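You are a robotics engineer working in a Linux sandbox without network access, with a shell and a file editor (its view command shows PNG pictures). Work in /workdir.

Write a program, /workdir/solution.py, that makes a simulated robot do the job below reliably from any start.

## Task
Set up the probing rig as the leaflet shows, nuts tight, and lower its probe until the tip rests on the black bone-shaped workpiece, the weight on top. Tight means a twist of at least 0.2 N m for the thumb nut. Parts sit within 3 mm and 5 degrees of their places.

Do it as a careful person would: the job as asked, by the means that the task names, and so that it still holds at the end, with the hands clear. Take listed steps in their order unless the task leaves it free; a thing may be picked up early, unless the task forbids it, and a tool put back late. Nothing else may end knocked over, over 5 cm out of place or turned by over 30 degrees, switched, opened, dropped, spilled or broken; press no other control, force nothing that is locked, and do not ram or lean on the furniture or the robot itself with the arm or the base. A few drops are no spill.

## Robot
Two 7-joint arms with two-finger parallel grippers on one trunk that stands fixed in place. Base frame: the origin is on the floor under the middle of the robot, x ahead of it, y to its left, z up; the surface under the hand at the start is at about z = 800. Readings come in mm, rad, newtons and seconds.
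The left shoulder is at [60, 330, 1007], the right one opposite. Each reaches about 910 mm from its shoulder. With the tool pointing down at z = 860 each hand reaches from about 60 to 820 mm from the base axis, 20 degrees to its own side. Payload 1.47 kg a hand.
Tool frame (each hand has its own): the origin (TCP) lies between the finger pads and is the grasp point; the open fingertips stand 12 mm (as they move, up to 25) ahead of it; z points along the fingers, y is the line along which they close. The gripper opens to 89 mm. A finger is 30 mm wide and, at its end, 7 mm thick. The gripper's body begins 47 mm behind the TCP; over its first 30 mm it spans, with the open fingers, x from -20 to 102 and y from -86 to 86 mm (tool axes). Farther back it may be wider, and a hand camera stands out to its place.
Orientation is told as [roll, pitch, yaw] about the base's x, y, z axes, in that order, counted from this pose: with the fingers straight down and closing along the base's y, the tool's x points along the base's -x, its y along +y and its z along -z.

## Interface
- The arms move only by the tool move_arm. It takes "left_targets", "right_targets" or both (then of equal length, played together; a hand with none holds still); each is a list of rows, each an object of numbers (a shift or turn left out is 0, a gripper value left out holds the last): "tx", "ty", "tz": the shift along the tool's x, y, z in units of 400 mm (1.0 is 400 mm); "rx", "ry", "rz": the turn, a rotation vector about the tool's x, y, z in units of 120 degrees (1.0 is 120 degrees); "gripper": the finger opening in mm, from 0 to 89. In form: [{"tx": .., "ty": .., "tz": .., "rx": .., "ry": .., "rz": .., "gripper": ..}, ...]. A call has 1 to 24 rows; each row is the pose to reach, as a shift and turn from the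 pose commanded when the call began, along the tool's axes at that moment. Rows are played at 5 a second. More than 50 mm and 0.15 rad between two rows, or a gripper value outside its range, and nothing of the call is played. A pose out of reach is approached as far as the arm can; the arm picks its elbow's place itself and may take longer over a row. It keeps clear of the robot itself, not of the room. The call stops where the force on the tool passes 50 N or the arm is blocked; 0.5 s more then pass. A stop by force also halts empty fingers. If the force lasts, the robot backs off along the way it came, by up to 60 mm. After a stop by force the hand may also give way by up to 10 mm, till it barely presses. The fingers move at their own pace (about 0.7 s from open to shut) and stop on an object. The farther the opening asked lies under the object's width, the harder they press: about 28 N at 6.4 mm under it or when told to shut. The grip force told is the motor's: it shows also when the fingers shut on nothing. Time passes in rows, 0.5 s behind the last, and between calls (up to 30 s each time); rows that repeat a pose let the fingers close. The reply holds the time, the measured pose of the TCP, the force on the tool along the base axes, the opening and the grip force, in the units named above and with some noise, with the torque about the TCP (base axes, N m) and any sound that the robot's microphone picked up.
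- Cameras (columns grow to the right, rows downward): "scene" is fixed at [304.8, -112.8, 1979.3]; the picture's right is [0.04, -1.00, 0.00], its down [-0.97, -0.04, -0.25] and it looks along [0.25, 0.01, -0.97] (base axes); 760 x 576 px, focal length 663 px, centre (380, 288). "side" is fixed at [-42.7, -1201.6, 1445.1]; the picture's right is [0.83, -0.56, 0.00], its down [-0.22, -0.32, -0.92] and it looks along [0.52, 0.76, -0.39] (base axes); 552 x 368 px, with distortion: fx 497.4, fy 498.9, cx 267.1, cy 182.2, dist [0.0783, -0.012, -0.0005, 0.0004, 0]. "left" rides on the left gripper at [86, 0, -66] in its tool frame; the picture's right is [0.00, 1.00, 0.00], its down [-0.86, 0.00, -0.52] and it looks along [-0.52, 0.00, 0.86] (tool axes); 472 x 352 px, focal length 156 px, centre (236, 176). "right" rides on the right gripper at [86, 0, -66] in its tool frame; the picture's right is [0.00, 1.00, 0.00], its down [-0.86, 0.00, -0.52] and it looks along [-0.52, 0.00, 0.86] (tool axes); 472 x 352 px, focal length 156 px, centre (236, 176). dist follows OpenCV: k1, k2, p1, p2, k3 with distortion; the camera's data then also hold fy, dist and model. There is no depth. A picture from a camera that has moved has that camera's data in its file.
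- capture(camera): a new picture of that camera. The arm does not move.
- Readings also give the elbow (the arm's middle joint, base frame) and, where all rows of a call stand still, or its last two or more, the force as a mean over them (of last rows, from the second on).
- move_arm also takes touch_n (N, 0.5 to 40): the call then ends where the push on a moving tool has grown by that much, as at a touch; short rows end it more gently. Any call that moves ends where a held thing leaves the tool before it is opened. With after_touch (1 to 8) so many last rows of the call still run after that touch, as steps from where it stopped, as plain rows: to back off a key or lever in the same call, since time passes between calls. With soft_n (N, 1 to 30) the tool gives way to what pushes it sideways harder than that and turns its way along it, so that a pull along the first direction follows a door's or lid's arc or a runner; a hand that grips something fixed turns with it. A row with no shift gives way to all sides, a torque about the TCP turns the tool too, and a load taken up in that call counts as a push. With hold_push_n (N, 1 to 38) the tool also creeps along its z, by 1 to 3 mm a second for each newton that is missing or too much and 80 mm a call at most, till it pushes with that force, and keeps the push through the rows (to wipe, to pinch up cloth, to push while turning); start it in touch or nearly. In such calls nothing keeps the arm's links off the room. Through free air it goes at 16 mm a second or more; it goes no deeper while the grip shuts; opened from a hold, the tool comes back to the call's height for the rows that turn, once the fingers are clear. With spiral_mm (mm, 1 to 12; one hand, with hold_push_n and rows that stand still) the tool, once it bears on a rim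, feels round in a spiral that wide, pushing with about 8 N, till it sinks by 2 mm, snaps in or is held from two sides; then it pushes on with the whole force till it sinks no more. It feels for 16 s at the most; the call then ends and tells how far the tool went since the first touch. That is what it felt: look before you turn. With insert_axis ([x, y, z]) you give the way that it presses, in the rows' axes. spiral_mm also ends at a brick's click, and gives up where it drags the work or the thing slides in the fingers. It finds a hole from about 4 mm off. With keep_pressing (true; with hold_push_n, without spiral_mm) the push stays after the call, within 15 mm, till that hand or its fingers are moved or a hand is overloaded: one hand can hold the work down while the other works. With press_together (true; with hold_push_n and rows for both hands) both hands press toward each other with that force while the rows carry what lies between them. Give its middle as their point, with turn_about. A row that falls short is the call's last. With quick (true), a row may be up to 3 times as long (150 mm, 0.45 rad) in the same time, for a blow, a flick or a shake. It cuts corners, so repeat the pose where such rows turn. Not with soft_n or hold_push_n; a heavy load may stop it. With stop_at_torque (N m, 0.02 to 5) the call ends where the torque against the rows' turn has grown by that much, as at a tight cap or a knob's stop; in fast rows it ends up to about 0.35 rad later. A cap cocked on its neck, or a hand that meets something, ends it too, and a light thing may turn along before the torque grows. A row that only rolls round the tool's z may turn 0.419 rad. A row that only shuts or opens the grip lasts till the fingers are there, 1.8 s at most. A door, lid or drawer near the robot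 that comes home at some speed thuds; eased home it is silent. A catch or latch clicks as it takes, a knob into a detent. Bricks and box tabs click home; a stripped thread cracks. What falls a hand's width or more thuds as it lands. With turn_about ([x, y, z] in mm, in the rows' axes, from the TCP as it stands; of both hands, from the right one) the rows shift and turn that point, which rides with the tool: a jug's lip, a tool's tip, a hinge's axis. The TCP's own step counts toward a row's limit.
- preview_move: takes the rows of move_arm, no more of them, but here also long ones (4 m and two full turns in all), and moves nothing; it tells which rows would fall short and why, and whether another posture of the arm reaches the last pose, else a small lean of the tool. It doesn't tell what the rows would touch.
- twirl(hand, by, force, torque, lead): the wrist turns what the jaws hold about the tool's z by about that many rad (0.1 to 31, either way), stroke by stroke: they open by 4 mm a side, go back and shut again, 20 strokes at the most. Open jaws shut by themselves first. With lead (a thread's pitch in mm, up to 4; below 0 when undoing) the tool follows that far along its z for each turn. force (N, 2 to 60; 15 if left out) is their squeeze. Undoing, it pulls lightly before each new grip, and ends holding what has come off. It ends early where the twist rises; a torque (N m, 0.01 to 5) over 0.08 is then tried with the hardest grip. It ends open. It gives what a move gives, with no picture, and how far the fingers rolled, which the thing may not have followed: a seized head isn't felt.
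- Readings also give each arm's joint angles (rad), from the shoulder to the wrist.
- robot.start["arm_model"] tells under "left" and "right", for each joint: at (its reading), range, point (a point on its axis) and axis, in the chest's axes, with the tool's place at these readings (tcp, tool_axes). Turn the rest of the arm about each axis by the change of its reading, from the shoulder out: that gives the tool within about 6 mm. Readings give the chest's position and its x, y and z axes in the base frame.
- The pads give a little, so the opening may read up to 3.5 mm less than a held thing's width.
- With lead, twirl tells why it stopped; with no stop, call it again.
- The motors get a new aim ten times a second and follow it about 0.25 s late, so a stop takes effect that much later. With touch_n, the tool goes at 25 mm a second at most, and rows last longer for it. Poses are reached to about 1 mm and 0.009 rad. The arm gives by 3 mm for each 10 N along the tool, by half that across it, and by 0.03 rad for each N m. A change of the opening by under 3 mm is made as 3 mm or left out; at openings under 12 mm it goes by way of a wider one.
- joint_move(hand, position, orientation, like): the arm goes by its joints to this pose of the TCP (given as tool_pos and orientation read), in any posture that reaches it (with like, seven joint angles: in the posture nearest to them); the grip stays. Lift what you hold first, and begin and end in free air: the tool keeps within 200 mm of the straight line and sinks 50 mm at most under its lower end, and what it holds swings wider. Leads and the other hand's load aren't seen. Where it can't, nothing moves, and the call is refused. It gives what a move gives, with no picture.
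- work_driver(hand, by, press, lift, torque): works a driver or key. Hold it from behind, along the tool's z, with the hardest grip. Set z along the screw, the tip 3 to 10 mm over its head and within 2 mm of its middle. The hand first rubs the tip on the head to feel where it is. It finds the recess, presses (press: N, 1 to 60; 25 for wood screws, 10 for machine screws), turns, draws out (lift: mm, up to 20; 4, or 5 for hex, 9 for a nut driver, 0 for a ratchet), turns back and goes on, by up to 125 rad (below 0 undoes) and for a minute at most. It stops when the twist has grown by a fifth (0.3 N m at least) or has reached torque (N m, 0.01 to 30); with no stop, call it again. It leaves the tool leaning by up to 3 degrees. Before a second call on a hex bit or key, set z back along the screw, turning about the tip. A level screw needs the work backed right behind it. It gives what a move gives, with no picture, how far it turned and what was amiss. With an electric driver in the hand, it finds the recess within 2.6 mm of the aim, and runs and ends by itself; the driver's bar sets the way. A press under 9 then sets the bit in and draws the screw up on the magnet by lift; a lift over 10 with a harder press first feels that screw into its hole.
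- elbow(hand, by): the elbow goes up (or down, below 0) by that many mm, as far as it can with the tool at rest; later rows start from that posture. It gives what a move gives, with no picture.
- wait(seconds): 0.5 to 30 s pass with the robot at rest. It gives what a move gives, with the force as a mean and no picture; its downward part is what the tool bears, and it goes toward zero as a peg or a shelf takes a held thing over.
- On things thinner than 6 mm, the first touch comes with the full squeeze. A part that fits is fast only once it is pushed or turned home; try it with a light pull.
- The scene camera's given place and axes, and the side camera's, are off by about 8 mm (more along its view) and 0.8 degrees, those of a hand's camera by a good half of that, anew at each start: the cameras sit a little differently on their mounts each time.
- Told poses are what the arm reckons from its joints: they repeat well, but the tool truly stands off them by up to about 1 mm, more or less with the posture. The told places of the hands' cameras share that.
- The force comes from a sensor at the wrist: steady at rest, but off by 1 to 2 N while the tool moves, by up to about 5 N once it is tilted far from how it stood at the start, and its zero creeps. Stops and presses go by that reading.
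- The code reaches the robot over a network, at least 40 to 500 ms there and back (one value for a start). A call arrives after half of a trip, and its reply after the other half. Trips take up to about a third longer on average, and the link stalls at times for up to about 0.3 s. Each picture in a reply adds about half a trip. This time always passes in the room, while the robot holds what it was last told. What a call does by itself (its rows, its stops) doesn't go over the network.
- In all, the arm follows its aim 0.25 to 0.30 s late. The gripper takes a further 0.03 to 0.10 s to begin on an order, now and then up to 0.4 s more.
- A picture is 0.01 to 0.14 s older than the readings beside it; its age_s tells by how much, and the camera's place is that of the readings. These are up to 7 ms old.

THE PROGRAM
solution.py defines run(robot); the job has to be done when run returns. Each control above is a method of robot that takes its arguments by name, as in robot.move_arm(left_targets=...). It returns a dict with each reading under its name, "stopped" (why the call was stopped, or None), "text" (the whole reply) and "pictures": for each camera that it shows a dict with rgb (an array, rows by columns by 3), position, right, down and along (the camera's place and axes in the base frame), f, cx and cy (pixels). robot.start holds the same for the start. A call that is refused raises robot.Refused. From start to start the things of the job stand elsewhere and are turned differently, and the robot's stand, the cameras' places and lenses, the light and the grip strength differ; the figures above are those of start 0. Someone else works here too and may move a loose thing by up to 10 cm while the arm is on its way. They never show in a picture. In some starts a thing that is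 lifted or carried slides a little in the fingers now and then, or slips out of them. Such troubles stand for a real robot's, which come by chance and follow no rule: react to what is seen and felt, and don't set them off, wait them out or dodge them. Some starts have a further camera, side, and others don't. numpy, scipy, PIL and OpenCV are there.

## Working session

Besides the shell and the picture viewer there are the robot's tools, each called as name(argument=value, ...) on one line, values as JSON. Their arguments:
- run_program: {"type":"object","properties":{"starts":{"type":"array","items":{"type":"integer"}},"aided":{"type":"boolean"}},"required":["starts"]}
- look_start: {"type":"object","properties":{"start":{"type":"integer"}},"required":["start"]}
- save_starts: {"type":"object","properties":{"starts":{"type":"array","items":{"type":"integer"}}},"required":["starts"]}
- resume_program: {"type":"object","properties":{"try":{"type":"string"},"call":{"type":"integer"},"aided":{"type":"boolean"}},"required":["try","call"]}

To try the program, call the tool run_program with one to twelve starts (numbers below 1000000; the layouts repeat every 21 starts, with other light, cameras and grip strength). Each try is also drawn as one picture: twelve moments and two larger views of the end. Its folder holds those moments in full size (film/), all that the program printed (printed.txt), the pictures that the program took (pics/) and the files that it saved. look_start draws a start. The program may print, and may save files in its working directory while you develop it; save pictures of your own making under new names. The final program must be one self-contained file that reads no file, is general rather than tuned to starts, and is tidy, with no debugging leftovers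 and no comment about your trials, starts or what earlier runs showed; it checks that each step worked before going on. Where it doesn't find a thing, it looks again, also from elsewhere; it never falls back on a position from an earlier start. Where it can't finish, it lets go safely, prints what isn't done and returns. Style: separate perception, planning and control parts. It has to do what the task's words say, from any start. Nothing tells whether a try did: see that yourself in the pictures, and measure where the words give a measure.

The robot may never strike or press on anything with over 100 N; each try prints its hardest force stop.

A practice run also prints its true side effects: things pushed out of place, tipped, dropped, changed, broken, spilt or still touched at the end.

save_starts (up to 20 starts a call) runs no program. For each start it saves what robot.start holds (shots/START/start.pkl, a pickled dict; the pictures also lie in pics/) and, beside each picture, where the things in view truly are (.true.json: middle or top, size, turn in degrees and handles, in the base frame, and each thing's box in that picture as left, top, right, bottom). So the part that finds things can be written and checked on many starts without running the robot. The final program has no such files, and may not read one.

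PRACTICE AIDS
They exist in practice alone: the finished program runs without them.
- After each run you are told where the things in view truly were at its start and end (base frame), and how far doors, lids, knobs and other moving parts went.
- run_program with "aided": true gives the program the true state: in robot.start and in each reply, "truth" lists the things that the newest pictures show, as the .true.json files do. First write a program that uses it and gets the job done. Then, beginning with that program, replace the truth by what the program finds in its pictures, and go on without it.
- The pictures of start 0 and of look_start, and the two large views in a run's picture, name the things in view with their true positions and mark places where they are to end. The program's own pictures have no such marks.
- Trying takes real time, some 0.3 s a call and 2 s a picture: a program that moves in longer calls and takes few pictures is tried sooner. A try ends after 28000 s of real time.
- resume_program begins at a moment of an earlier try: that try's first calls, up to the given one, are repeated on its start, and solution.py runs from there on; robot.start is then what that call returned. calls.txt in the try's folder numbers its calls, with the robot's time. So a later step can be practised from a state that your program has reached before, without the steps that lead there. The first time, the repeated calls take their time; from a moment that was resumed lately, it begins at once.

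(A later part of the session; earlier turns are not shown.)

```bash
cd /workdir && cat src/f_job.py
```

```text
# ======================================================================================================================
# The job
# ======================================================================================================================

# Vantages are (turn from straight ahead, distance, lean); sights and areas are told for the bench's left side.
BASE_VANTAGES = [(0.0, 260.0, 0.3), (-2.2, 190.0, 0.0), (-1.2, 190.0, 0.5), (0.0, 190.0, 0.0), (1.2, 190.0, 0.5),
                 (2.2, 190.0, 0.0)]
WIDE_VANTAGES = [(-2.0, 190.0, 0.1), (-0.8, 190.0, 0.4), (0.0, 220.0, 0.0), (0.8, 190.0, 0.4), (2.0, 190.0, 0.1)]
CLOSE_VANTAGES = [(-1.3, 135.0, 0.25), (0.0, 135.0, 0.1), (1.3, 135.0, 0.25)]
SIDE_VANTAGES = [(-1.0, 160.0, 1.2), (0.0, 160.0, 1.2), (1.0, 160.0, 1.2)]
SWEEP_VANTAGES = [(1.0, 0.1), (-1.0, 0.1), (0.3, 0.45), (-1.8, 0.3)]
TRAY_SIGHTS = [(-110, 190), (-10, 190), (85, 190), (85, 330), (-10, 330), (-110, 330), (-110, 470), (-10, 470), (85, 470)]
OUTER_SIGHTS = [(40, 560), (-130, 580), (-270, 500), (-270, 340), (-270, 180), (-270, 30), (-130, 30), (10, 30), (140, 60)]
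TRAY_AREA, WHOLE_AREA = ((-200.0, 150.0), (60.0, 600.0)), ((-370.0, 200.0), (-40.0, 660.0))
MOST_SETBACKS, MOST_ACTIONS, MOST_DRAGS = 9, 45, 3

# How far the probe may lean at first and after each time that it was set upright, and how much more under the weight.
LEAN_LIMITS, LADEN_LEAN = np.radians([2.8, 3.0, 3.3, 3.6, 4.0, 4.5]), np.radians(0.9)


class Job:
    """Carries out the leaflet's steps, one hand at a time."""

    def __init__(self, robot):
        self.robot = robot
        self.troubles = (Setback, robot.Refused)
        self.hands = [Hand(robot, "left"), Hand(robot, "right")]
        self.hand = self.hands[0]
        self.world = self.planner = self.move = self.stance = self.base_home = self.first_scene = None
        self.tightened, self.first_things, self.drags, self.truings, self.sweeps = [], [], 0, 0, 0

    def take_turn(self, hand):
        """Gets the other hand out of the way."""
        for other in self.hands:
            if other is not hand:
                other.park(self.world.terrain())
        self.hand = hand
        return hand

    # Looking

    def take_bearings(self):
        """Finds the bench, the base, the true seats of the hands' cameras, the trays and the parts."""
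        for overview in self.overviews():
            try:
                self.world = World(overview)
                for side, hand in enumerate(self.hands):
                    self.survey_side(side, self.find_base(self.take_turn(hand)))
            except self.troubles as trouble:
                print(f"Looking again: {trouble}")
                continue
            self.world.unexplored, self.first_things = [], self.world.snapshot()
            self.planner, self.base_home = Planner(self.world, [hand.arm for hand in self.hands]), self.world.base[:3, 3]
            return
        raise Setback("the bench and the base were not made out")

    def overviews(self):
        """Views of the whole bench: from the scene camera, then from each hand held high."""
        unknown = Terrain(TABLE_LEVEL + 170.0, [])
        self.first_scene = self.overview(unknown)
        yield self.first_scene
        for looker in (*self.hands, None):
            yield self.overview(unknown, looker)

    def overview(self, terrain, looker=None):
        for hand in sorted(self.hands, key=lambda hand: hand is not self.hand):
            hand.park(terrain)
        if looker:
            looker.look_from(terrain, np.array([560.0, 0.0, TABLE_LEVEL]), [(0.0, 430.0, 0.3)])
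        camera = looker.name if looker else "scene"
        picture = self.robot.capture(camera=camera)["pictures"][camera]
        return View(picture, told_camera(picture))

    def find_base(self, hand):
        """Looks at the base from all round, which also shows how the hand's camera sits."""
        world = self.world
        hand.seat = np.eye(4)
        views = hand.look_from(world.terrain(), world.base[:3, 3], BASE_VANTAGES)
        if len(views) < 3:
            raise Setback("the base is out of reach")
        first = find_print(views[0], world.base, 35.0, np.radians([-3.0, 0.0, 3.0, 177.0, 180.0, 183.0]))
        guess = pose([*first.pose[:2, 3], world.base[2, 3]], about("z", heading(first.pose)))
        fits = [first] + [find_print(view, guess, 25.0, np.zeros(1)) for view in views[1:]]
        sightings = [(view, found) for view, found in zip(views, fits) if found.support > 0.3]
        if len(sightings) < 3:
            raise Setback("the base's pattern was not made out")
        world.base, hand.seat = calibrate(sightings, guess)
        for view in views:
            view.correct(hand.seat)
        return views

    def look_over(self, side, sights):
        hand, terrain, views = self.take_turn(self.hands[side]), self.world.terrain(), []
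        for k, (x, y) in enumerate(sights):
            target = apply(self.world.bench, [x, (1 - 2 * side) * y, 10.0])
            turned, lean = SWEEP_VANTAGES[self.sweeps % len(SWEEP_VANTAGES)]
            views += hand.look_from(terrain, target, [(turned if k % 2 else -turned, 180.0, lean)])
        return views

    def survey_side(self, side, views):
        """Finds one tray and the parts that belong on it, looking further afield for any that are not near it."""
        world = self.world
        views = views + self.look_over(side, TRAY_SIGHTS)
        world.trays[side] = find_plate(TRAY, views, world.bench @ pose([*TRAY_PLACES[side], 0.0]), 70.0, 0.15).pose
        if side == 0:
            world.bench = find_plate(BOARD, views, world.bench, 45.0, 0.05).pose
        else:
            world.missed.append(world.probe_in_tube())
        for sights, area in (([], TRAY_AREA), (OUTER_SIGHTS, WHOLE_AREA)):
            if any(world.lacking(shape) for shape in TRAY_PARTS[side]):
                views += self.look_over(side, sights)
                for shape in TRAY_PARTS[side]:
                    world.search(shape, views, world.table_points(side, area))
        world.clear_missed(STEPS[0], views)

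    def look_round(self, spot, vantages):
        """Views of a spot by the nearer hand, and by the other if those are too few."""
        views = []
        for hand in sorted(self.hands, key=lambda hand: apart(hand.arm.shoulder, spot) - 60.0 * (hand is self.hand)):
            if len(views) < 3:
                views += self.take_turn(hand).look_from(self.world.terrain(), spot, vantages)
        if not views:
            raise Setback("a place cannot be looked at")
        return views

    def examine(self, step, part):
        """Finds a doubtful part anew in close views."""
        part.examined = True
        views = self.look_round(part.centre, CLOSE_VANTAGES)
        self.world.miss(part)
        self.world.review(step, views, part.centre, 35.0)
        if not any(apart(other.centre, part.centre) < 45.0 for other in self.world.at_hand(part.shape)):
            self.world.decoys.append(part)

    def seek(self, step):
        """Looks for a step's part wherever the scene camera shows something new, and then all over the table."""
        world = self.world
        with world.unsure_of(step):
            self.hand.rise(world.terrain())
            scene = self.overview(world.terrain())
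        spots = [spot for spot in changed_places(self.first_scene, scene, self.first_things + world.snapshot())
                 if world.on_table(spot, -10.0) and min(apart(spot, hand.arm.shoulder) for hand in self.hands) < FARTHEST_REACH]
        for spot in spots[:4]:
            if not world.at_hand(step.shape):
                self.recover(step, spot)
        if step not in world.mounted and not world.at_hand(step.shape):
            self.sweep(step)

    def sweep(self, step):
        """Searches the whole table for a step's part, at last also taking faint signs and parts that lie on others."""
        world = self.world
        self.sweeps += 1
        with world.unsure_of(step):
            self.hand.rise(world.terrain())
            sides = [self.look_over(side, TRAY_SIGHTS + OUTER_SIGHTS) for side in range(2)]
        for (least, on_top), (side, views) in itertools.product(
                [(World.SURE, False), (World.LIKELY, False), (World.LIKELY, True), (0.26, False)], enumerate(sides)):
            if not world.at_hand(step.shape):
                world.search(step.shape, views, world.table_points(side, WHOLE_AREA), least, on_top)
        world.clear_missed(step, sides[0] + sides[1])
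        if not world.at_hand(step.shape):
            world.decoys = [decoy for decoy in world.decoys if decoy.shape is not step.shape]
            raise Setback(f"the {step.shape.name} was not found", world.goal(step)[:3, 3])

    # Handling

    def draw_base_near(self, step):
        """Drags the base a little way by a stud whose nut could not be turned where it stands; tells whether it did."""
        world = self.world
        if self.drags >= MOST_DRAGS or not any(mate in STUDS for mate in step.mates):
            return False
        if (way := self.planner.drawing_near(LONGEST_DRAG - apart(world.base[:3, 3], self.base_home))) is None:
            return False
        self.drags += 1
        number, stance, pull = way
        hand = self.take_turn(self.hands[number])
        hand.grip(WIDE_OPEN)
        over = hand.lift_to_clear(stance.tool, world.base[2, 3] + STUD_HEIGHT)
        hand.hover(world.terrain(), stance, over)
        hand.glide(raised(stance.tool, over))
        hand.glide(stance.tool)
        hand.drag(pull)
        world.base = shifted(world.base, (hand.tool[:3, 3] - stance.tool[:3, 3]) * [1.0, 1.0, 0.0])
        hand.glide(raised(hand.aim, over))
        self.recover(step, world.base[:3, 3])
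        return True

    def nudge(self, step, part):
        """Draws a part that cannot be grasped where it lies towards more room, and looks where it has got to."""
        world = self.world
        number, self.stance, shift = self.planner.nudging(part)
        hand, tool = self.take_turn(self.hands[number]), self.stance.tool
        hand.grip(0.0)
        hand.hover(world.terrain(), self.stance, 30.0)
        hand.glide(raised(tool, 12.0))
        met = hand.nudge(tool, shift)
        moved = (hand.tool[:3, 3] - tool[:3, 3]) * [1.0, 1.0, 0.0]
        part.pose = shifted(part.pose, moved)
        world.miss(part, decoy=not met)
        hand.glide(raised(hand.aim, 20.0), 20.0)
        if not met:
            raise Setback(f"the fingers did not meet the {part.shape.name}", part.centre)
        self.recover(step, part.centre - moved / 2)

    def pick(self, hand, part, move):
        """Takes a part if two looks on the way down show that it is where it was; tells whether it did."""
        world, self.move, self.stance, planned = self.world, move, move.pick, part.centre
        relative = inverse(part.pose) @ move.pick.tool
        hand.grip(move.width + PICK_GAP)
        over = hand.lift_to_clear(move.pick.tool, part.skin[:, 2].max())
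        hand.hover(world.terrain(), move.pick, over + 35.0)
        views = []
        for _ in range(2):
            views.append(hand.look())
            neighbours = [other for other in world.loose if not other.examined and other is not part]
            for missing in world.gone(neighbours, views) if world.follow_part(part, views) else [part]:
                world.miss(missing)
                raise Setback(f"the {missing.shape.name} is not where it was", missing.centre)
            if apart(part.centre, planned) > 6.0:
                hand.rise(world.terrain())
                return False
            hand.glide(raised(part.pose @ relative, over))
        tool = part.pose @ relative
        if hand.feel(tool):
            hand.line(raised(hand.aim, 0.7))
        short = inverse(hand.tool) @ tool
        if short[2, 3] > 5.0 or not hand.take(Part(part.shape, shifted(move.hold, short[:3, 3] * [1.0, 0.0, 1.0])), move.width):
            world.miss(part, decoy=hand.opening < 3.0)
            raise Setback(f"the fingers did not get hold of the {part.shape.name}", part.centre)
        world.loose.remove(part)
        hand.rise(world.terrain(), max(20.0, move.source.depth + 8.0))
        return True

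    def carry(self, hand, move):
        """Brings the load over its target and checks how it sits in the fingers; gives the views taken on the way down."""
        self.stance = move.place
        hand.hover(self.world.terrain(), move.place, move.target.depth + 45.0)
        views = [hand.look()]
        hand.glide(raised(move.place.tool, move.target.depth + 20.0))
        views.append(hand.look())
        hand.load.pose = self.world.follow_load(hand.load, views, move.pick.tool[2, :3])
        return views

    def put_down(self, hand, move):
        world, shape = self.world, hand.load.shape
        self.carry(hand, move)
        tool = move.placing(move.target.frame, hand.load.pose)
        hand.glide(raised(tool, move.target.depth + 12.0))
        hand.feel(raised(tool, -4.0), 2.5, 1.5)
        frame = settled(shape, hand.tool @ hand.load.pose, world.ground())
        world.loose.append(Part(shape, frame, examined=move.target.gap < TIPPING_GAP))
        hand.let_go(move.target.gap)
        hand.rise(world.terrain(), 20.0)

    def mount(self, hand, move, step):
        """Sets the load in its place, and looks whether it stays there."""
        world = self.world
        views = self.carry(hand, move)
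        if not world.follow_base(views, hand.load):
            raise Setback("the base is not where it was", world.base[:3, 3])
        world.follow_mates(step, views, hand.load)
        tool = move.placing(world.goal(step), hand.load.pose)
        hand.glide(raised(tool, step.stroke + 12.0))
        if step.sways:
            hand.dab_home(dab_targets(tool, hand.load), step.stroke)
        else:
            hand.slide_home(raised(tool, step.thread), step.stroke - step.thread)
        if step.shape is WEIGHT:
            hand.stir(move.placing(world.upright(step), hand.load.pose))
        if step.thread and move.source.grasps.axial[move.grasp]:
            hand.screw(max(0.0, ROLL_RANGE - hand.rolled))
        placed = Part(step.shape, raised(world.goal(step), step.thread))
        world.missed.append(placed)
        hand.let_go()
        views = [hand.look()]
        hand.rise(world.terrain(), 35.0)
        views.append(hand.look())
        if step.sways:
            views += self.look_round(apply(world.base, GUIDE_CENTRE), SIDE_VANTAGES)
        world.follow_base(views)
        found = world.find_on_place(step, views)
        if found.support < World.PRESENT or not world.in_place(step, found.pose):
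            raise Setback(f"the {step.shape.name} is not seen in its place", world.goal(step)[:3, 3])
        world.missed.remove(placed)
        world.mounted[step] = inverse(world.base) @ found.pose
        world.follow_swaying(views)

    def true_up(self, step):
        """Sets a part that leans in its guide upright, after taking off what lies on it."""
        world = self.world
        for later in [other for other in world.mounted if step in other.mates]:
            world.loose.append(Part(later.shape, world.base @ world.mounted.pop(later), examined=True))
        if in_the_way := world.in_the_way(step):
            self.shift(step, in_the_way[0], self.planner.clearing(in_the_way[0]), False)
            return
        self.truings += 1
        move = self.planner.on_the_spot(step)
        hand, self.stance = self.take_turn(self.hands[move.arm]), move.place
        hand.grip(WIDE_OPEN)
        over = hand.lift_to_clear(move.place.tool, world.goal(step)[2, 3] + step.shape.height)
        hand.hover(world.terrain(), move.place, over)
        world.follow_base([hand.look()])
        upright, leaning = world.upright(step), world.base @ world.mounted[step]
        tool = move.placing(upright, move.hold)
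        hand.glide(raised(tool, over))
        hand.glide(tool)
        hand.true_up(6.0 + 12.0 * (tilt(leaning) > 0.12), righting(step.shape, leaning, upright, tool[:3, 1]))
        hand.glide(raised(hand.aim, over))
        hand.rise(world.terrain())
        views = self.look_round(apply(world.base, GUIDE_CENTRE), SIDE_VANTAGES)
        world.follow_base(views)
        world.follow_swaying(views)

    def tighten(self, step):
        """Screws a nut down to its seat and makes it tight."""
        world = self.world
        move = self.planner.on_the_spot(step)
        hand, self.stance = self.take_turn(self.hands[move.arm]), move.place
        hand.grip(NUT_OPENING)
        hand.hover(world.terrain(), move.place, 45.0)
        if not world.follow_base([hand.look()]):
            raise Setback("the base is not where it was", world.base[:3, 3])
        tool = move.placing(world.goal(step), move.hold)
        hand.glide(raised(tool, 25.0))
        hand.glide(tool)
        hand.run_down(tool[:3, 3], step.thread)
        hand.glide(raised(hand.aim, 30.0))
        hand.grip(0.0)
        top = apply(world.goal(step), NUT.height * UP) - finger_reach(0.0) * tool[:3, 2]
        twist = 0.0
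        for _ in range(3):
            if twist < 1.3 * TIGHT:
                twist = max(twist, hand.wring(top))
        if twist < 1.1 * TIGHT:
            raise Setback(f"the nut bore only {twist:.2f} N m")
        world.mounted[step] = pose(step.place)
        self.tightened.append(step)
        hand.rise(world.terrain(), 20.0)

    # Getting on

    def finished(self, step):
        if not self.world or step not in self.world.mounted:
            return False
        if step.shape is PROBE:
            laden = any(step in other.mates for other in self.world.mounted)
            return tilt(self.world.mounted[step]) < LEAN_LIMITS[min(self.truings, len(LEAN_LIMITS) - 1)] + laden * LADEN_LEAN
        return not step.thread or step in self.tightened

    def lack(self, step):
        """What an unfinished step still needs, in words."""
        if not self.world or step not in self.world.mounted:
            return f"placing a {step.shape.name}"
        return f"tightening a {step.shape.name}" if step.thread else f"setting the {step.shape.name} upright"

    def due(self):
        return next((step for step in STEPS if not self.finished(step)), None)

    def shift(self, step, part, move, direct):
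        """Takes a part directly to a step's place or to a rest or, where there is no move for it, nudges it."""
        try:
            if move is None:
                self.nudge(step, part)
            elif self.pick(self.take_turn(self.hands[move.arm]), part, move):
                if direct:
                    self.mount(self.hand, move, step)
                else:
                    self.put_down(self.hand, move)
        except Setback as setback:
            at_fault = setback.spot is None or apart(setback.spot, part.centre) < 1.0
            if at_fault and part in self.world.loose and part.support < World.SURE:
                self.world.miss(part, decoy=True)
            raise

    def advance(self, step):
        """Does the next thing that the step needs."""
        world, self.stance = self.world, None
        if step in world.mounted and step.thread:
            self.tighten(step)
        elif step in world.mounted:
            self.true_up(step)
        elif world.doubtful():
            self.examine(step, min(world.doubtful(), key=lambda part: apart(part.centre, self.hand.tool[:3, 3])))
        elif not world.at_hand(step.shape):
            self.seek(step)
        elif not self.draw_base_near(step):
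            self.shift(step, *self.planner.next_move(step))

    def unload(self):
        """Sets aside what the hand holds or, if that fails, sets it down where it is."""
        hand = self.hand
        try:
            hand.loosen()
            if hand.load:
                depth = -self.world.terrain().headroom(apply(hand.tool, hand.load.skin), 9.0)
                hand.rise(self.world.terrain(), depth + 10.0)
                self.put_down(hand, self.planner.cut_short(self.move))
        except self.troubles:
            if hand.load:
                hand.set_down()

    def recover(self, step, spot):
        """Frees the hand, and finds anew what lies round the spot where something went wrong."""
        world = self.world
        spot = np.r_[spot[:2], world.ground().height(spot) + 15.0]
        self.unload()
        with world.unsure_of(step, spot):
            self.hand.rise(world.terrain())
            views = self.look_round(spot, WIDE_VANTAGES)
        world.review(step, views, spot, 150.0)

    def do(self, step):
        """Works at a step for as long as it is due, starting afresh after each setback."""
        setbacks, spot = 0, None
        for _ in range(MOST_ACTIONS):
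            try:
                if spot is not None:
                    self.recover(step, spot)
                    spot = None
                if step is not self.due():
                    return
                self.advance(step)
            except self.troubles as trouble:
                setbacks += 1
                if setbacks > MOST_SETBACKS:
                    raise
                print(f"Trying again: {trouble}")
                if self.stance:
                    self.planner.shunned.append(self.stance.tool)
                if spot is None:
                    spot = getattr(trouble, "spot", None)
                    spot = self.hand.tool[:3, 3] if spot is None else spot
        raise Setback(f"the {step.shape.name} did not get to its place")

    def retire(self):
        """Lets go of anything that is still held, and takes the hands clear."""
        try:
            self.unload()
            self.hand.rise(self.world.terrain())
            for hand in sorted(self.hands, key=lambda hand: hand is not self.hand):
                hand.park(self.world.terrain())
        except self.troubles as trouble:
            print(f"The hands may not be clear: {trouble}")


def run(robot):
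    job = Job(robot)
    try:
        job.take_bearings()
        for _ in range(len(STEPS) + 8):
            if step := job.due():
                job.do(step)
    except job.troubles as trouble:
        print(f"Giving up: {trouble}")
    if job.world:
        job.retire()
    left = [job.lack(step) for step in STEPS if not job.finished(step)]
    print("Not done: " + ", ".join(left) if left else "The rig is set up.")
```

```bash
cd /workdir && cat src/e_control.py
```

```text
# ======================================================================================================================
# Control
# ======================================================================================================================

ROLL_RANGE, NUT_OPENING = 2.6, 38.0
SIDEWAYS_GIVE = 0.15


class Hand:
    """One arm with its gripper and camera; `load` is the part that it holds, told in the tool's frame."""

    def __init__(self, robot, name):
        self.robot, self.name, self.reply = robot, name, robot.start
        self.arm = Arm(robot.start, name)
        self.aim = self.tool
        self.mount = inverse(self.tool) @ told_camera(robot.start["pictures"][name])
        self.seat = np.eye(4)
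        self.load, self.load_width = None, 0.0

    def read(self, quantity):
        return np.array(self.reply[f"{self.name}_{quantity}"], float)

    @property
    def tool(self):
        return pose(self.read("tool_pos"), rotation_from_reading(self.read("orientation")))

    @property
    def joints(self):
        return self.read("joint angles")

    @property
    def rolled(self):
        """How far the wrist has turned the tool about its z from the middle of its range."""
        return self.arm.roll_sense * self.joints[6]

    @property
    def opening(self):
        return float(self.read("width"))

    @property
    def load_skin(self):
        return self.load.skin[::3] if self.load else ()

    def height_over(self, frame):
        return self.tool[2, 3] - frame[2, 3]

    def call(self, control, aim, **arguments):
        """Makes a call, keeping track of the commanded pose and the load; tells why the call stopped early, if it did."""
        self.reply = getattr(self.robot, control)(**arguments)
        stopped = self.reply["stopped"]
        distance, angle = gap(aim, self.tool)
        self.aim = self.tool if stopped or distance > 2.5 or angle > 0.025 else aim
        if self.load and (self.opening < self.load_width - 5.0 or "left the tool" in str(stopped)):
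            load, self.load = self.load, None
            self.wait(1.5)
            if self.opening > 3.0:
                self.load, self.load_width = load, self.opening
            raise Setback(f"the {load.shape.name} slipped", apply(self.tool, load.centre))
        return stopped

    def play(self, poses, opening=None, **options):
        rows = []
        for step in inverse(self.aim) @ np.array(poses):
            values = np.r_[step[:3, 3] / 400.0, turn_vector(step[:3, :3]) / np.radians(120.0)]
            rows.append(dict(zip(("tx", "ty", "tz", "rx", "ry", "rz"), values.tolist())))
            if opening is not None:
                rows[-1]["gripper"] = float(np.clip(opening, 0.0, 89.0))
        return self.call("move_arm", poses[-1], **{f"{self.name}_targets": rows}, **options)

    def wait(self, seconds=0.5):
        self.call("wait", self.aim, seconds=seconds)

    def grip(self, opening):
        self.play([self.aim] * 2, opening)

    def line(self, target, step=25.0, **options):
        """Moves straight to a pose, in rows of about `step` mm."""
        distance, angle = gap(self.aim, target)
        count = int(np.clip(np.ceil(max(distance / step, angle / 0.1)), 1, 24))
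        return self.play(between(self.aim, target, np.arange(1, count + 1) / count), **options)

    def feel(self, target, force=4.0, step=2.0):
        """Moves straight to a pose until something resists; tells whether something did."""
        legs = int(gap(self.aim, target)[0] // (24 * step)) + 1
        return any(self.line(leg, step, touch_n=force) for leg in between(self.aim, target, np.arange(1, legs + 1) / legs))

    def glide(self, target, force=8.0):
        """Moves straight to a pose through what should be free air."""
        if self.feel(target, force, 5.0):
            raise Setback("the hand met something on its way")

    def roll(self, angle, shift=np.zeros(3), step=0.3, **options):
        """Turns about the tool's own axis, with a small shift on the way."""
        count = int(max(abs(angle) / step, np.linalg.norm(shift) / 2.0)) + 1
        shares = np.arange(1, count + 1) / count
        return self.play(shifted(self.aim @ pose(np.zeros(3), about("z", shares * angle)), np.outer(shares, shift)), **options)

    def swing(self, joints, tool=None):
        """Goes by the joints to a posture, in as many legs as the arm takes."""
        tool = self.arm.forward(joints[None])[0][0] if tool is None else tool
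        change = np.abs(joints - self.joints).max()
        if change < 2.0:
            try:
                if self.call("joint_move", tool, hand=self.name, position=tool[:3, 3].tolist(),
                             orientation=reading_from_rotation(tool[:3, :3]).tolist(), like=joints.tolist()):
                    raise Setback("the arm was stopped on its way", self.tool[:3, 3])
                return
            except self.robot.Refused:
                if change < 0.4:
                    raise
        self.swing((self.joints + joints) / 2)
        if np.abs(joints - self.joints).max() > 0.9 * change:
            raise Setback("the arm did not take the posture that it was to")
        self.swing(joints, tool)

    def try_travel(self, terrain, tool, joints):
        """Goes through free air to a pose in the given posture; tells whether there was a way."""
        route = plan_route(self.arm, terrain, self.joints, joints, self.opening, self.load_skin)
        for posture in route or ():
            self.swing(posture, tool if posture is joints else None)
        return route is not None

    def travel(self, terrain, tool, joints):
        if not self.try_travel(terrain, tool, joints):
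            raise Setback("there is no clear way for the arm")

    def hover(self, terrain, stance, height):
        """Travels to a place at least so far over a stance."""
        self.travel(terrain, *plan_perch(self.arm, terrain, stance.tool, stance.joints, height, self.opening, self.load_skin))

    def rise(self, terrain, height=0.0):
        """Goes up by at least `height` and until the arm is free to travel, straight for as long as it can."""
        start = self.aim
        perch = plan_perch(self.arm, terrain, start, self.joints, height, self.opening, self.load_skin)[0]
        ladder = raised(start, np.linspace(0.0, perch[2, 3] - start[2, 3], 9))
        reached = np.sum(np.cumprod(np.isfinite(self.arm.solve(ladder[1:], self.joints)[1])))
        for target in (ladder[reached], perch):
            if gap(self.aim, target)[0] > 3.0:
                self.glide(target, 12.0)

    def park(self, terrain):
        if gap(self.tool, self.arm.rest)[0] > 20.0:
            self.travel(terrain, self.arm.rest, self.arm.solve(self.arm.rest[None])[0][0])

    def look(self):
        self.wait()
        picture = self.robot.capture(camera=self.name)["pictures"][self.name]
        return View(picture, self.tool @ self.mount, self.seat, self.tool, self.opening)

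    def look_from(self, terrain, target, vantages):
        """Views of a point from each (turn from straight ahead, distance, lean) that the arm can get to."""
        views = []
        for turned, distance, lean in vantages:
            facing = np.arctan2(*(target - self.arm.shoulder)[1::-1]) + turned
            vantage = plan_view(self.arm, terrain, target, facing, distance, lean, self.opening, self.load_skin)
            if vantage is not None and self.try_travel(terrain, *vantage):
                views.append(self.look())
        return views

    def lift_to_clear(self, tool, top):
        """How far over this pose the tool has to be for the fingers to pass over the height `top`."""
        return max(0.0, top + 6.0 - apply(tool, hand_skin(round(self.opening))[0])[:, 2].min())

    def take(self, load, width):
        """Shuts the fingers on a part that is this wide between them; tells whether they hold it."""
        self.grip(0.0)
        if width - 5.0 < self.opening < width + 3.0:
            self.load, self.load_width = load, self.opening
        return self.load is not None

    def loosen(self):
        """Opens fingers that are shut on anything but a load."""
        if not self.load and (self.read("grasp_force") > 4.0 or self.opening < 3.0):
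            self.grip(self.opening + 2.5 + RELEASE_GAP)

    def let_go(self, room=RELEASE_GAP):
        """Opens the fingers and takes them up past the part that they held."""
        top = apply(self.tool, self.load.skin)[:, 2].max()
        self.load = None
        self.grip(self.opening + 2.5 + room)
        self.glide(raised(self.aim, self.lift_to_clear(self.tool, top)))

    def set_down(self):
        """Lowers the load onto whatever is under it, and lets it go."""
        lowest = apply(self.tool, self.load.skin)[:, 2].min()
        self.feel(raised(self.aim, min(-3.0, TABLE_LEVEL - lowest - 10.0)), 2.5, 1.5)
        self.let_go()

    def slide_home(self, target, stroke):
        """Lowers the load until it bottoms, feeling round for the opening where it lands on a rim."""
        for _ in range(3):
            self.feel(raised(self.aim, target[2, 3] - 3.5 - self.aim[2, 3]))
            before = self.height_over(target)
            if before < 2.5:
                return
            self.play([self.aim] * 2, hold_push_n=10.0, spiral_mm=4.0, insert_axis=(target[:3, :3].T @ -UP).tolist())
            self.line(raised(self.aim, 4.0))
            self.aim = self.tool
            self.feel(raised(self.aim, -6.0))
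            if before - self.height_over(target) < 1.5:
                break
        if self.height_over(target) > min(stroke - 3.0, 10.0):
            raise Setback(f"the {self.load.shape.name} did not go home")

    def dab(self, target, stroke):
        """Lowers the load towards a pose; tells whether it went into its opening, and lifts it off the rim if not."""
        self.feel(raised(target, stroke + 4.0))
        if self.feel(raised(target, min(stroke - 6.0, 12.0)), 3.0) and self.height_over(target) > stroke - 10.0:
            self.line(raised(self.aim, 4.0))
            return False
        return True

    def dab_home(self, targets, stroke):
        """Lowers the load gently until it bottoms, at the first of the targets where it finds its opening."""
        target = next((target for target in targets if self.dab(target, stroke)), None)
        if target is None:
            raise Setback(f"the {self.load.shape.name} did not find its opening")
        for force in (1.5, 3.0, 5.0):
            if self.height_over(target) > 2.5:
                self.feel(raised(target, -9.0), force, 0.9)
        if self.height_over(target) > 12.5:
            raise Setback(f"the {self.load.shape.name} did not go home")

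    def stir(self, middle):
        """Leads the load round a place in a shrinking spiral, which works the foot of the rod it sits on to the middle."""
        start = raised(self.aim, 0.8)
        start[:2, 3] = middle[:2, 3]
        spiral = at_height(np.tile(circle(1.0, count=12), (6, 1)) * np.linspace(3.6, 0.0, 72)[:, None], 0.0)
        for turns in np.split(spiral, 3):
            self.play(shifted(start, turns))
        self.feel(raised(self.aim, -4.0), 1.5, 0.9)

    def true_up(self, lift, correction):
        """Lifts the part between the fingers a little, moves it by `correction` and sets it down again."""
        opening, start = self.opening, self.aim
        self.grip(0.0)
        self.feel(raised(start, lift), 8.0)
        self.line(raised(correction @ start, lift), 2.0)
        self.feel(raised(self.aim, -lift - 4.0), 1.0, 0.8)
        self.grip(self.opening + 4.0)
        self.grip(opening)

    def nudge(self, tool, shift):
        """Presses the shut fingertips on what they should meet at a pose, and draws it along as far as it comes easily.

        Tells whether they met anything."""
        if not self.feel(raised(tool, -9.0), 3.0, 1.5):
            return False
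        self.line(raised(self.aim, -2.5))
        if self.feel(shifted(self.aim, shift), 10.0, 3.0):
            self.line(shifted(self.aim, -2.0 * unit(shift)))
        return True

    def drag(self, pull):
        """Pulls something heavy along the table, as far as it comes without force, and eases off again."""
        start, way, length = self.tool[:3, 3], unit(pull), np.linalg.norm(pull)
        for _ in range(int(length / 6.0) + 6):
            left = length - (self.tool[:3, 3] - start) @ way
            if left < 1.5 or abs(self.read("contact_force") @ way) > 40.0:
                break
            self.line(shifted(self.aim, min(left, 6.0) * way), 2.0)
        self.line(shifted(self.aim, -22.0 * way), 6.0)
        self.aim = self.tool

    def screw(self, angle):
        """Turns a gripped nut along its thread; tells whether it came to a stop."""
        return self.roll(angle, -angle / (2 * np.pi) * THREAD_PITCH * UP, stop_at_torque=0.12)

    def run_down(self, seat, thread):
        """Turns the nut between the open fingers down to its seat, stroke by stroke; `seat` is the tool's place there."""
        sink = ROLL_RANGE / np.pi * THREAD_PITCH
        for _ in range(int(thread / sink) + 3):
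            self.roll(-ROLL_RANGE - self.rolled, seat + sink * UP - self.aim[:3, 3], 0.38)
            self.grip(0.0)
            if abs(self.opening - 2 * NUT.radius) > 5.0:
                raise Setback("the fingers did not close on the nut")
            stopped = self.screw(2 * ROLL_RANGE)
            self.grip(NUT_OPENING)
            if stopped:
                return

    def wring(self, top):
        """Presses the shut fingertips on a nut's top and turns, which gives more twist than their grip on its rim does.

        `top` is the tool's place when they touch the seated nut. Gives the twist that the nut bore."""
        self.roll(-self.rolled, step=0.38)
        self.glide(pose(top + 10.0 * UP, self.aim[:3, :3]))
        self.wait()
        idle_force, idle_torque = self.read("contact_force"), self.read("wrist_torque")
        self.feel(raised(self.aim, -17.0))
        if not -5.0 < self.tool[2, 3] - top[2] < 3.0:
            raise Setback("the nut is not on its seat")
        self.play([self.aim] * 10, hold_push_n=38.0)
        twist = 0.0
        for _ in range(5):
            pushed = (self.read("contact_force") - idle_force) * [1.0, 1.0, 0.0]
            self.roll(0.12, SIDEWAYS_GIVE * pushed, 0.07, hold_push_n=38.0)
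            twist = max(twist, (idle_torque - self.read("wrist_torque")) @ self.tool[:3, 2])
        for _ in range(5):
            if self.tool[2, 3] < top[2] + 8.0:
                self.line(raised(self.aim, 15.0), 5.0)
        return twist
```

```bash
cd /workdir && sed -n 1,420p src/c_perception.py
```

```text
# ======================================================================================================================
# Perception
# ======================================================================================================================

DIRECTIONS = 8


def told_camera(picture):
    return pose(picture["position"], rotation_from_axes([picture["right"], picture["down"], picture["along"]]))


class View:
    """A picture with its camera, its edge and colour maps, and the place of the hand that took it."""

    def __init__(self, picture, told, correction=np.eye(4), tool=None, opening=None):
        self.told = told
        self.focal, self.centre = float(picture["f"]), np.array([picture["cx"] - 0.5, picture["cy"] - 0.5])
        self.tool, self.opening = tool, opening
        self.image = cv2.GaussianBlur(np.float32(picture["rgb"]), (0, 0), 0.7)
        self.rows, self.columns = self.image.shape[:2]
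        self.correct(correction)
        self._find_tones()
        self._find_edges(np.float32(picture["rgb"]))

    def correct(self, correction):
        """Takes the camera's true seat on its mount into account."""
        self.camera = self.told @ correction
        self.eye = self.camera[:3, 3]
        self.to_camera = inverse(self.camera)
        self.depth = self.hand_depth = np.full((self.rows, self.columns), np.inf, np.float32)
        if self.tool is not None:
            boxes = finger_boxes(self.opening) + housing_boxes(self.opening)[:3]
            for box in boxes:
                self._paint(self.depth, apply(self.tool, lattice(*box)), 0.0)
            self.depth = self.hand_depth = cv2.erode(self.depth, np.ones((3, 3)))

    def from_tool(self):
        """The same view, told in the frame of the tool that took it."""
        view = copy.copy(self)
        view.camera = inverse(self.tool) @ self.camera
        view.eye, view.to_camera, view.tool = view.camera[:3, 3], inverse(view.camera), np.eye(4)
        return view

    def project(self, points):
        local = apply(self.to_camera, points)
        return local[..., :2] * self.focal / np.maximum(local[..., 2:], 5.0) + self.centre, local[..., 2]

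    def hide_behind(self, parts, plates=()):
        """Notes at what depth known parts cover the picture, and blanks out the edges of known plates."""
        self.depth = np.full_like(self.hand_depth, np.inf)
        pieces = [piece for part in parts for piece in part.pieces()]
        pixels, depths = self.project(np.reshape([piece.mean(0) for piece in pieces], (-1, 3)))
        for index in np.argsort(-depths):
            if depths[index] > 20.0 and np.abs(pixels[index] - self.centre).max() < self.columns:
                self._paint(self.depth, pieces[index], depths[index])
        self.depth = np.minimum(cv2.erode(self.depth, np.ones((3, 3))), self.hand_depth)
        blank = np.zeros(self.depth.shape, np.uint8)
        for plate in plates:
            pixels, depths, _, lengths, _ = outline_in(self, plate.shape, plate.pose[None], True)
            blank.ravel()[self.cells(pixels[0], depths[0])[0][lengths[0] > 0.0]] = 1 + plate.shape.printed
        self.depth[(cv2.dilate(blank, np.ones((3, 3))) > 0) | (cv2.dilate(blank, np.ones((5, 5))) > 1)] = 0.0

    def cells(self, pixels, depths, slack=6.0):
        """Flat pixel indices of projected points, and whether the points are in plain view."""
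        column, row = np.rint(pixels[..., 0]).astype(np.int32), np.rint(pixels[..., 1]).astype(np.int32)
        inside = (column > 1) & (column < self.columns - 2) & (row > 1) & (row < self.rows - 2) & (depths > 20.0)
        index = (row * self.columns + column) * inside
        return index, inside & (self.depth.ravel()[index] > depths + slack)

    def _paint(self, canvas, points, value):
        pixels = np.clip(self.project(points)[0], -3000, 3000)
        cv2.fillConvexPoly(canvas, cv2.convexHull(np.int32(np.rint(pixels))), float(value))

    def _find_tones(self):
        colours = self.image[self.hand_depth > 0][::7]
        light = colours.sum(1)
        table = np.median(colours[(light >= np.percentile(light, 65)) & (light <= np.percentile(light, 92))], 0)
        table = np.maximum(table, table[0] * np.array([1.0, 0.8, 0.65]))
        red, green, blue = np.moveaxis((self.image + 6.0) / (table + 6.0), -1, 0)
        is_red = (red > 1.55 * green) & (red > 1.4 * blue) & (red > 0.22)
        is_brass = (blue < 0.62 * green) & (green > 0.62 * red) & (red > 0.2)
        is_blue = (blue > 1.75 * red) & (blue > 0.25)
        plain = ~(is_red | is_brass | is_blue)
        self.tones = np.stack([plain & (green > 0.14), plain & (green < 0.52), is_red, is_brass, is_blue]).reshape(5, -1)

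    def _find_edges(self, raw):
        smooth = cv2.GaussianBlur(raw, (0, 0), 1.0)
        crisp = smooth - 0.6 * cv2.GaussianBlur(raw, (0, 0), 3.0)
        dx, dy = (cv2.Sobel(crisp, cv2.CV_32F, *order, scale=1 / 8) for order in ((1, 0), (0, 1)))
        xx, yy, xy = (dx * dx).mean(2), (dy * dy).mean(2), (dx * dy).mean(2)
        steepness = np.sqrt(np.hypot(xx - yy, 2 * xy))
        angle = 0.5 * np.arctan2(2 * xy, xx - yy)
        self.noise = max(0.3, float(np.percentile(steepness[self.hand_depth > 0], 45)))
        column, row = np.meshgrid(np.arange(self.columns, dtype=np.float32), np.arange(self.rows, dtype=np.float32))
        crest = np.ones(steepness.shape, bool)
        for side in (-1.0, 1.0):
            crest &= steepness >= cv2.remap(steepness, column + side * np.cos(angle), row + side * np.sin(angle),
                                            cv2.INTER_LINEAR)
        floor = 2.6 * self.noise + 0.2 * cv2.dilate(steepness, np.ones((7, 7)))
        strength = crest * steepness ** 3 / (steepness ** 3 + floor ** 3)
        narrow, wide = [], []
        for k in range(DIRECTIONS):
            aligned = np.float32(strength * np.maximum(np.cos(2 * (angle - k * np.pi / DIRECTIONS)), 0.0) ** 2)
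            narrow.append(cv2.GaussianBlur(cv2.dilate(aligned, np.ones((3, 3))) * 0.7 + aligned * 0.3, (0, 0), 0.5))
            spread = cv2.GaussianBlur(cv2.dilate(aligned, np.ones((3, 3))), (0, 0), 1.3)
            wide.append(np.clip(1.3 * (spread - 0.6 * cv2.blur(spread, (17, 17))), 0.0, 1.0))
        self.distances = [cv2.distanceTransform(np.uint8(~cue).reshape(crest.shape), cv2.DIST_L1, 3, dstType=cv2.CV_8U).ravel()
                          for cue in (strength > 0.35, *self.tones[1:])]
        self.edges = {False: np.uint8(np.array(narrow) * 255).ravel(), True: np.uint8(np.array(wide) * 255).ravel()}


def outline_in(view, shape, poses, fine):
    """A shape's marks in a view: pixels, depths, unit normals and lengths in pixels, with the marks themselves."""
    relative = np.float32(view.to_camera @ poses)
    eyes = -np.einsum("nji,nj->ni", relative[:, :3, :3], relative[:, :3, 3])
    marks = shape.marks(eyes, fine)
    spin = np.swapaxes(relative[:, :3, :3], 1, 2)
    points, tangents = marks.points @ spin + relative[:, None, :3, 3], marks.tangents @ spin
    depths = np.maximum(points[..., 2], 5.0)
    rays = points[..., :2] / depths[..., None]
    run = tangents[..., :2] - rays * tangents[..., 2:]
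    stretch = np.sqrt(run[..., 0] ** 2 + run[..., 1] ** 2) + 1e-6
    normals = np.stack([-run[..., 1], run[..., 0]], -1) / stretch[..., None]
    return rays * view.focal + np.float32(view.centre), depths, normals, marks.lengths * stretch * view.focal / depths, marks


def score(shape, poses, views, wide=False):
    """How well the views bear out each pose, from 0 to 1: edges where they belong, and the right colours."""
    found, sought, right_colour, coloured = np.zeros((4, len(poses)), np.float32)
    centres = apply(poses, shape.anchor)
    for view in views:
        pixels, depths = view.project(centres)
        margin = shape.size * view.focal / np.maximum(depths, 20.0)
        near = (depths > 20.0) & np.all(np.abs(pixels - view.centre) < view.centre + margin[:, None], axis=1)
        if view.tool is not None:
            near &= np.linalg.norm(centres - view.eye, axis=1) < 330.0 + shape.size
        chosen = np.flatnonzero(near)
        for batch in np.array_split(chosen, len(chosen) // 1500 + 1) if len(chosen) else ():
            pixels, depths, normals, lengths, marks = outline_in(view, shape, poses[batch], False)
            index, seen = view.cells(pixels, depths)
            direction = np.rint(np.arctan2(normals[..., 1], normals[..., 0]) * (DIRECTIONS / np.pi)).astype(np.int32)
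            lengths = lengths * seen
            response = view.edges[wide][(direction % DIRECTIONS) * (view.rows * view.columns) + index]
            found[batch] += np.sum(lengths * response, 1) / 255
            sought[batch] += lengths.sum(1)
            if len(marks.tones):
                index, seen = view.cells(*view.project(apply(poses[batch], marks.spots)))
                weights = marks.spot_weights * seen
                right_colour[batch] += np.sum(weights * view.tones[marks.tones, index], 1)
                coloured[batch] += weights.sum(1)
    return found / (sought + 40.0) * (0.15 + 0.85 * (right_colour + 1e-3) / (coloured + 1e-3))


def plainness(view, shape, before, after):
    """By how many pixels the visible marks of a shape move, on average, from one pose to another."""
    pixels, _, _, lengths, marks = outline_in(view, shape, before[None], True)
    moved = view.project(apply(after, marks.points[0]))[0]
    return np.average(np.linalg.norm(moved - pixels[0], axis=1), weights=lengths[0] + 1e-6)


def best_apart(shape, poses, scores, count, spacing, angle=0.5):
    """Indices of the best poses that differ from one another."""
    order = np.argsort(-scores)[:6000]
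    centres, axes = apply(poses[order], shape.anchor), poses[order, :3, 2 if shape.round else 0]
    alive, kept = np.ones(len(order), bool), []
    while alive.any() and len(kept) < count:
        k = np.argmax(alive)
        kept.append(order[k])
        alive &= (np.linalg.norm(centres - centres[k], axis=1) > spacing) | (axes @ axes[k] < np.cos(angle))
    return np.array(kept, int)


def climb(shape, poses, views, spread, rounds=6, tries=40):
    """Improves each pose by a shrinking random search; `spread` holds the first step sizes along and about x, y, z."""
    random = np.random.default_rng(0)
    for k in range(rounds):
        steps = random.normal(size=(len(poses), tries, 6)) * spread * 0.72 ** k
        steps[:, 0] = 0.0
        trials = twisted(poses[:, None], steps, apply(poses, shape.anchor)[:, None])
        scores = score(shape, trials.reshape(-1, 4, 4), views, wide=k < rounds // 2).reshape(len(poses), tries)
        poses = trials[np.arange(len(poses)), scores.argmax(1)]
    return poses, scores.max(1)


def match_edges(view, shape, frame, width, floor):
    """Looks for the edge (or printed line) next to each visible mark.

    Gives the marks' places, how far their pictures move along the normal for a shift of one mm, the offsets to the
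    edges in pixels, the edges' strengths from 0 to 1, and the marks' lengths in pixels."""
    pixels, depths, normals, lengths, marks = outline_in(view, shape, frame[None], True)
    points = apply(frame, marks.points[0])
    keep = view.cells(pixels[0], depths[0], -4.0)[1] & (lengths[0] > 0.05) & (points[:, 2] > floor)
    pixels, depths, normals, lengths = (array[0][keep] for array in (pixels, depths, normals, lengths))
    if len(pixels) < 4:
        return None
    reach = np.ceil(2.5 * width) + 3.0
    offsets = np.arange(-reach, reach + 0.1, 0.5)
    profile = 0.0
    for aside in (-1.0, 0.0, 1.0):
        path = pixels[:, None] + normals[:, None] * offsets[:, None] + aside * normals[:, None, ::-1] * [-1, 1]
        profile += cv2.remap(view.image, np.float32(path), None, cv2.INTER_LINEAR, borderMode=cv2.BORDER_REPLICATE) / 3
    if shape.printed:
        grey = profile.mean(2)
        signal, offsets = np.maximum(grey[:, 4:-4] - np.maximum(grey[:, :-8], grey[:, 8:]), 0.0) / 4, offsets[4:-4]
        peaks = grey[:, 4:-4]
    else:
        signal, offsets = np.sqrt(np.mean((profile[:, 3:] - profile[:, :-3]) ** 2, 2)) / 1.5, offsets[:-3] + 0.75
        peaks = signal
    floor = 4.5 * view.noise + 0.25 * signal.max(1, keepdims=True)
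    strength = (signal ** 3 / (signal ** 3 + floor ** 3))[:, 1:-1]
    before, here, after = peaks[:, :-2], peaks[:, 1:-1], peaks[:, 2:]
    strength *= (here >= before) & (here > after)
    places = offsets[1:-1] + np.clip(0.25 * (before - after) / np.minimum(before + after - 2 * here, -1e-6), -0.3, 0.3)
    choice = np.argmax(strength * np.exp(-0.5 * (places / width) ** 2), 1)
    rows = np.arange(len(pixels))
    slope = np.c_[normals * view.focal, -np.sum(normals * (pixels - view.centre), 1)] / depths[:, None]
    return points[keep], slope @ view.camera[:3, :3].T, places[rows, choice], strength[rows, choice], lengths


@dataclass
class Fit:
    pose: np.ndarray
    support: float
    seen: float
    information: np.ndarray


def fit(shape, frame, views, spread, widths=(2.5, 2.0, 1.5, 1.2, 1.0, 0.8, 0.8), play=0.6, axes=np.eye(3),
        floor=0.0, extras=()):
    """Draws a pose onto the edges in the views.

    `spread` is how far the pose may be off along and about `axes`, and `play` how far each camera may be off. Edges
    below `floor` are left out; `extras` are parts that are fixed in the same frame."""
    start = frame
    pivot = apply(frame, shape.anchor)
    basis = np.kron(np.eye(2), axes) * spread
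    state = np.zeros(6 + 3 * len(views))
    support = seen = 0.0
    for width in widths:
        matrix, vector = np.eye(len(state)), -state.copy()
        support = seen = 0.0
        for (k, view), member in itertools.product(enumerate(views), [Part(shape, np.eye(4)), *extras]):
            own = np.r_[0:6, 6 + 3 * k:9 + 3 * k]
            matched = match_edges(view, member.shape, shifted(frame, play * state[own[6:]]) @ member.pose, width, floor)
            if matched is None:
                continue
            points, slopes, offsets, strengths, lengths = matched
            jacobian = np.c_[np.c_[slopes, np.cross(points - pivot, slopes)] @ basis, play * slopes]
            weights = strengths * np.minimum(lengths, 4.0) / (1 + (offsets / (0.7 * width)) ** 2) ** 2
            matrix[np.ix_(own, own)] += jacobian.T @ (jacobian * weights[:, None])
            vector[own] += jacobian.T @ (weights * offsets)
            support += np.sum(lengths * strengths * np.exp(-0.5 * (offsets / 0.8) ** 2))
            seen += lengths.sum()
        state += 1.25 * np.linalg.solve(matrix, vector) if width > widths[-1] else np.linalg.solve(matrix, vector)
        frame = twisted(start, basis @ state[:6], pivot)
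    covariance = basis @ np.linalg.inv(matrix)[:6, :6] @ basis.T
    return Fit(frame, support / (seen + 30.0), seen, np.linalg.inv(covariance + 1e-10 * np.eye(6)))


def leeway(across, up=1e-3, tilted=1e-5, turned=1e-5):
    """A spread for `fit`."""
    return np.array([across, across, up, tilted, tilted, turned])


def around(frame, pivot, reach, step, angles):
    """Poses shifted over the table and turned about the vertical."""
    shifts = spaced(-reach, reach, step)
    moves = lattice(shifts, shifts, [0.0], [0.0], [0.0], angles)
    return twisted(frame, moves, apply(frame, pivot))


def find_in_scene(shape, view, places, angles):
    """The best few poses of a large flat thing in the scene camera's picture."""
    poses = pose(places[:, None], about("z", angles)).reshape(-1, 4, 4)
    dark = view.tones[DARK][view.cells(*view.project(apply(poses, shape.spots[::2])))[0]].mean(1)
    poses = poses[dark > 0.6]
    if not len(poses):
        return []
    poses = poses[best_apart(shape, poses, score(shape, poses, [view], wide=True), 8, 25.0, 0.2)]
    poses, scores = climb(shape, poses, [view], np.array([4, 4, 6, 0, 0, 3.0 / shape.size]), rounds=8)
    return [poses[k] for k in np.argsort(-scores)]


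def find_print(view, guess, reach, angles):
    """Fits the base's printed pattern in one picture, searching round a guess."""
    poses = around(guess, np.zeros(3), reach, 2.5, angles)
    poses = poses[best_apart(BASE_PRINT, poses, score(BASE_PRINT, poses, [view], wide=True), 4, 6.0, 0.1)]
    poses, scores = climb(BASE_PRINT, poses, [view], np.array([2, 2, 4, 0.01, 0.01, 0.02]), rounds=8, tries=60)
    return fit(BASE_PRINT, poses[scores.argmax()], [view], leeway(9.0, 9.0, 0.03, 0.05), play=0.0)


def find_plate(shape, views, guess, reach, turned):
    """Fits a tray or board that lies flat near a guess."""
    poses = around(guess, shape.anchor, reach, 4.0, spaced(-turned, turned, 0.025))
    poses = poses[best_apart(shape, poses, score(shape, poses, views, wide=True), 3, 8.0, 0.05)]
    fits = [fit(shape, frame, views, leeway(3.0, turned=0.02)) for frame in poses]
    return max(fits, key=lambda found: found.support)


def calibrate(sightings, base):
    """Finds the base and a hand camera's seat on its mount from (view, fit) pairs made with the camera as told."""
    arm_error = np.diag([0.5] * 3 + [0.002] * 3) ** 2
    whiten = [np.linalg.cholesky(np.linalg.inv(np.linalg.inv(found.information) + arm_error)).T for _, found in sightings]

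    def unpack(values):
        return pose([values[0], values[1], base[2, 3]], about("z", values[2])), pose(values[3:6], turn(values[6:]))

    def misfit(values):
        frame, seat = unpack(values)
        rows = [values[3:] / ([8.0] * 3 + [0.012] * 3)]
        for (view, found), scale in zip(sightings, whiten):
            expected = view.told @ inverse(view.told @ seat) @ frame
            shift = apply(expected, BASE_PRINT.anchor) - apply(found.pose, BASE_PRINT.anchor)
            rows.append(scale @ np.r_[shift, turn_vector(expected[:3, :3] @ found.pose[:3, :3].T)])
        return np.concatenate(rows)

    start = np.r_[base[:2, 3], heading(base), np.zeros(6)]
    return unpack(least_squares(misfit, start, loss="soft_l1", f_scale=2.0, x_scale="jac").x)


def resting_poses(shape, places, rotations):
    """The shape in each rotation with its anchor over each place and its lowest point at that place's height."""
    turned = shape.anchor @ np.swapaxes(rotations, 1, 2)
    turned[:, 2] = np.min(rotations[:, 2] @ shape.skin.T, 1)
    return pose(places[:, None] - turned, rotations).reshape(-1, 4, 4)


def likely_places(shape, views, places, height):
    """The places over which most views show the shape's colour or, for bare metal, some edge."""
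    points = places + (height if shape.round else shape.height + 3.0) * UP
    hits, looks = np.zeros((2, len(places)))
    for view in views:
        pixels, depths = view.project(points)
        index, seen = view.cells(pixels, depths)
        seen &= np.linalg.norm(points - view.eye, axis=1) < 330.0
        bare = shape.radius * view.focal / np.maximum(depths, 20.0) if shape.cue in (METAL, BLUE) else 0.0
        hits += seen * (view.distances[shape.cue][index] <= np.maximum(6.0, 1.3 * bare + 1.0))
        looks += seen
    return places[hits > 0.55 * looks + 0.3]


def overlap(first, second):
    """Whether two parts would take up the same room."""
    if np.linalg.norm(first.centre - second.centre) > 2.0 * (first.shape.size + second.shape.size):
        return False
    return any(np.any(one.shape.contains(apply(inverse(one.pose) @ other.pose, other.shape.core)))
               for one, other in ((first, second), (second, first)))


def grounded(shape, poses, ground):
    """Which poses rest on or near the ground without lying inside it."""
    return ((ground.headroom(apply(poses, shape.core), -3.0) > -1.0)
            & (ground.headroom(apply(poses, shape.skin), 0.0) < 14.0))


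def settled(shape, frame, ground):
    """The pose set down on the level surface that it all but stands or lies on, or the pose as it is."""
    slack = 0.09 if shape.size < 30.0 else 0.035
    flat = unit(frame[:3, 2] * [1.0, 1.0, 0.0])
    for axis in (UP, -UP, flat) if shape in (DOWEL, COLUMN, BUSH) else (UP, -UP):
        if frame[:3, 2] @ axis > np.cos(slack):
            frame = aligned(frame, axis, shape.anchor)
            drop = apply(frame, shape.skin)[:, 2].min() - ground.height(apply(frame, shape.anchor), 1.5)
            if abs(drop) < 4.5:
                return raised(frame, -drop)
    skin = apply(frame, shape.skin)
    drop = max(ground.headroom(skin, 0.0), min(ground.headroom(skin, -3.0), 0.0))
    return raised(frame, -drop) if -4.5 < drop < 2.5 else frame


def refit_resting(shape, frame, views, ground, across=1.5):
    """Refits a part that rests on the ground, keeping it there."""
    frame = settled(shape, frame, ground)
    wobble = 1e-3 if tilt(frame) < 1e-3 else 0.5 / shape.size
    found = fit(shape, frame, views, leeway(across, 0.3, wobble, min(0.1, across / shape.size)))
    found.pose = settled(shape, found.pose, ground)
    return found


def slide_along(shape, frame, views):
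    """The best of the poses along the shape's long axis."""
    poses = frame @ pose(np.outer(np.arange(-12.0, 12.1, 1.5), UP if shape.round else [1.0, 0.0, 0.0]))
    return poses[np.argmax(score(shape, poses, views))]


def refine(shape, frame, views):
    wobble = min(0.15, 3.0 / shape.size)
    return fit(shape, frame, views, leeway(3.0, 3.0, wobble, wobble))


def attitudes(shape):
    """Sets of rotations in which a part may be found, the likeliest set first."""
    def all_round(count, lean_axis, leans):
        count //= 1 + (shape.reversible and leans[0] != 1.0)
        span = np.pi if shape.reversible and leans[0] != 1.0 else 2 * np.pi
        return np.vstack([about("z", np.arange(count) * span / count) @ about(lean_axis, lean) for lean in leans])

    if not shape.round:
        return [all_round(120 if shape is BRIDGE else 48, "x", leans) for leans in ([0.0], [-0.6, 0.6], [-1.57, 1.57])]
    lying = all_round(60 if shape is PROBE else 36 if shape is COLUMN else 24, "y", [np.pi / 2])
    if shape is PROBE:
        return [np.eye(3)[None], lying] + [all_round(48, "y", [lean]) for lean in (1.35, 1.15, 0.95, 0.75, 0.55, 0.35, 1.8, 2.0)]
    return [np.eye(3)[None], lying, all_round(16, "y", [1.0])] + [about("x", [np.pi])] * (shape in (BUSH, NUT))


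def find_candidates(shape, views, ground, places, rotations, count):
    """Candidates for a part that rests at one of the places in about one of the rotations."""
    height = np.median(apply(resting_poses(shape, np.zeros((1, 3)), rotations), shape.anchor)[:, 2])
    poses = resting_poses(shape, likely_places(shape, views, places, height), rotations)
    poses = poses[ground.headroom(apply(poses, shape.core[::3]), 0.0) > -7.0]
    if not len(poses):
        return []
    starts = 10 + 4 * count if len(rotations) == 1 or not shape.round else 50
    poses = poses[best_apart(shape, poses, score(shape, poses, views, wide=True), starts, 9.0)]
    poses, scores = climb(shape, poses, views, np.array([2.0] * 3 + [min(0.15, 4.0 / shape.size)] * 3))
    scores *= grounded(shape, poses, ground)
    return judged(shape, poses[best_apart(shape, poses, scores, count + 3, 12.0)], views, ground)


def judged(shape, poses, views, ground):
```

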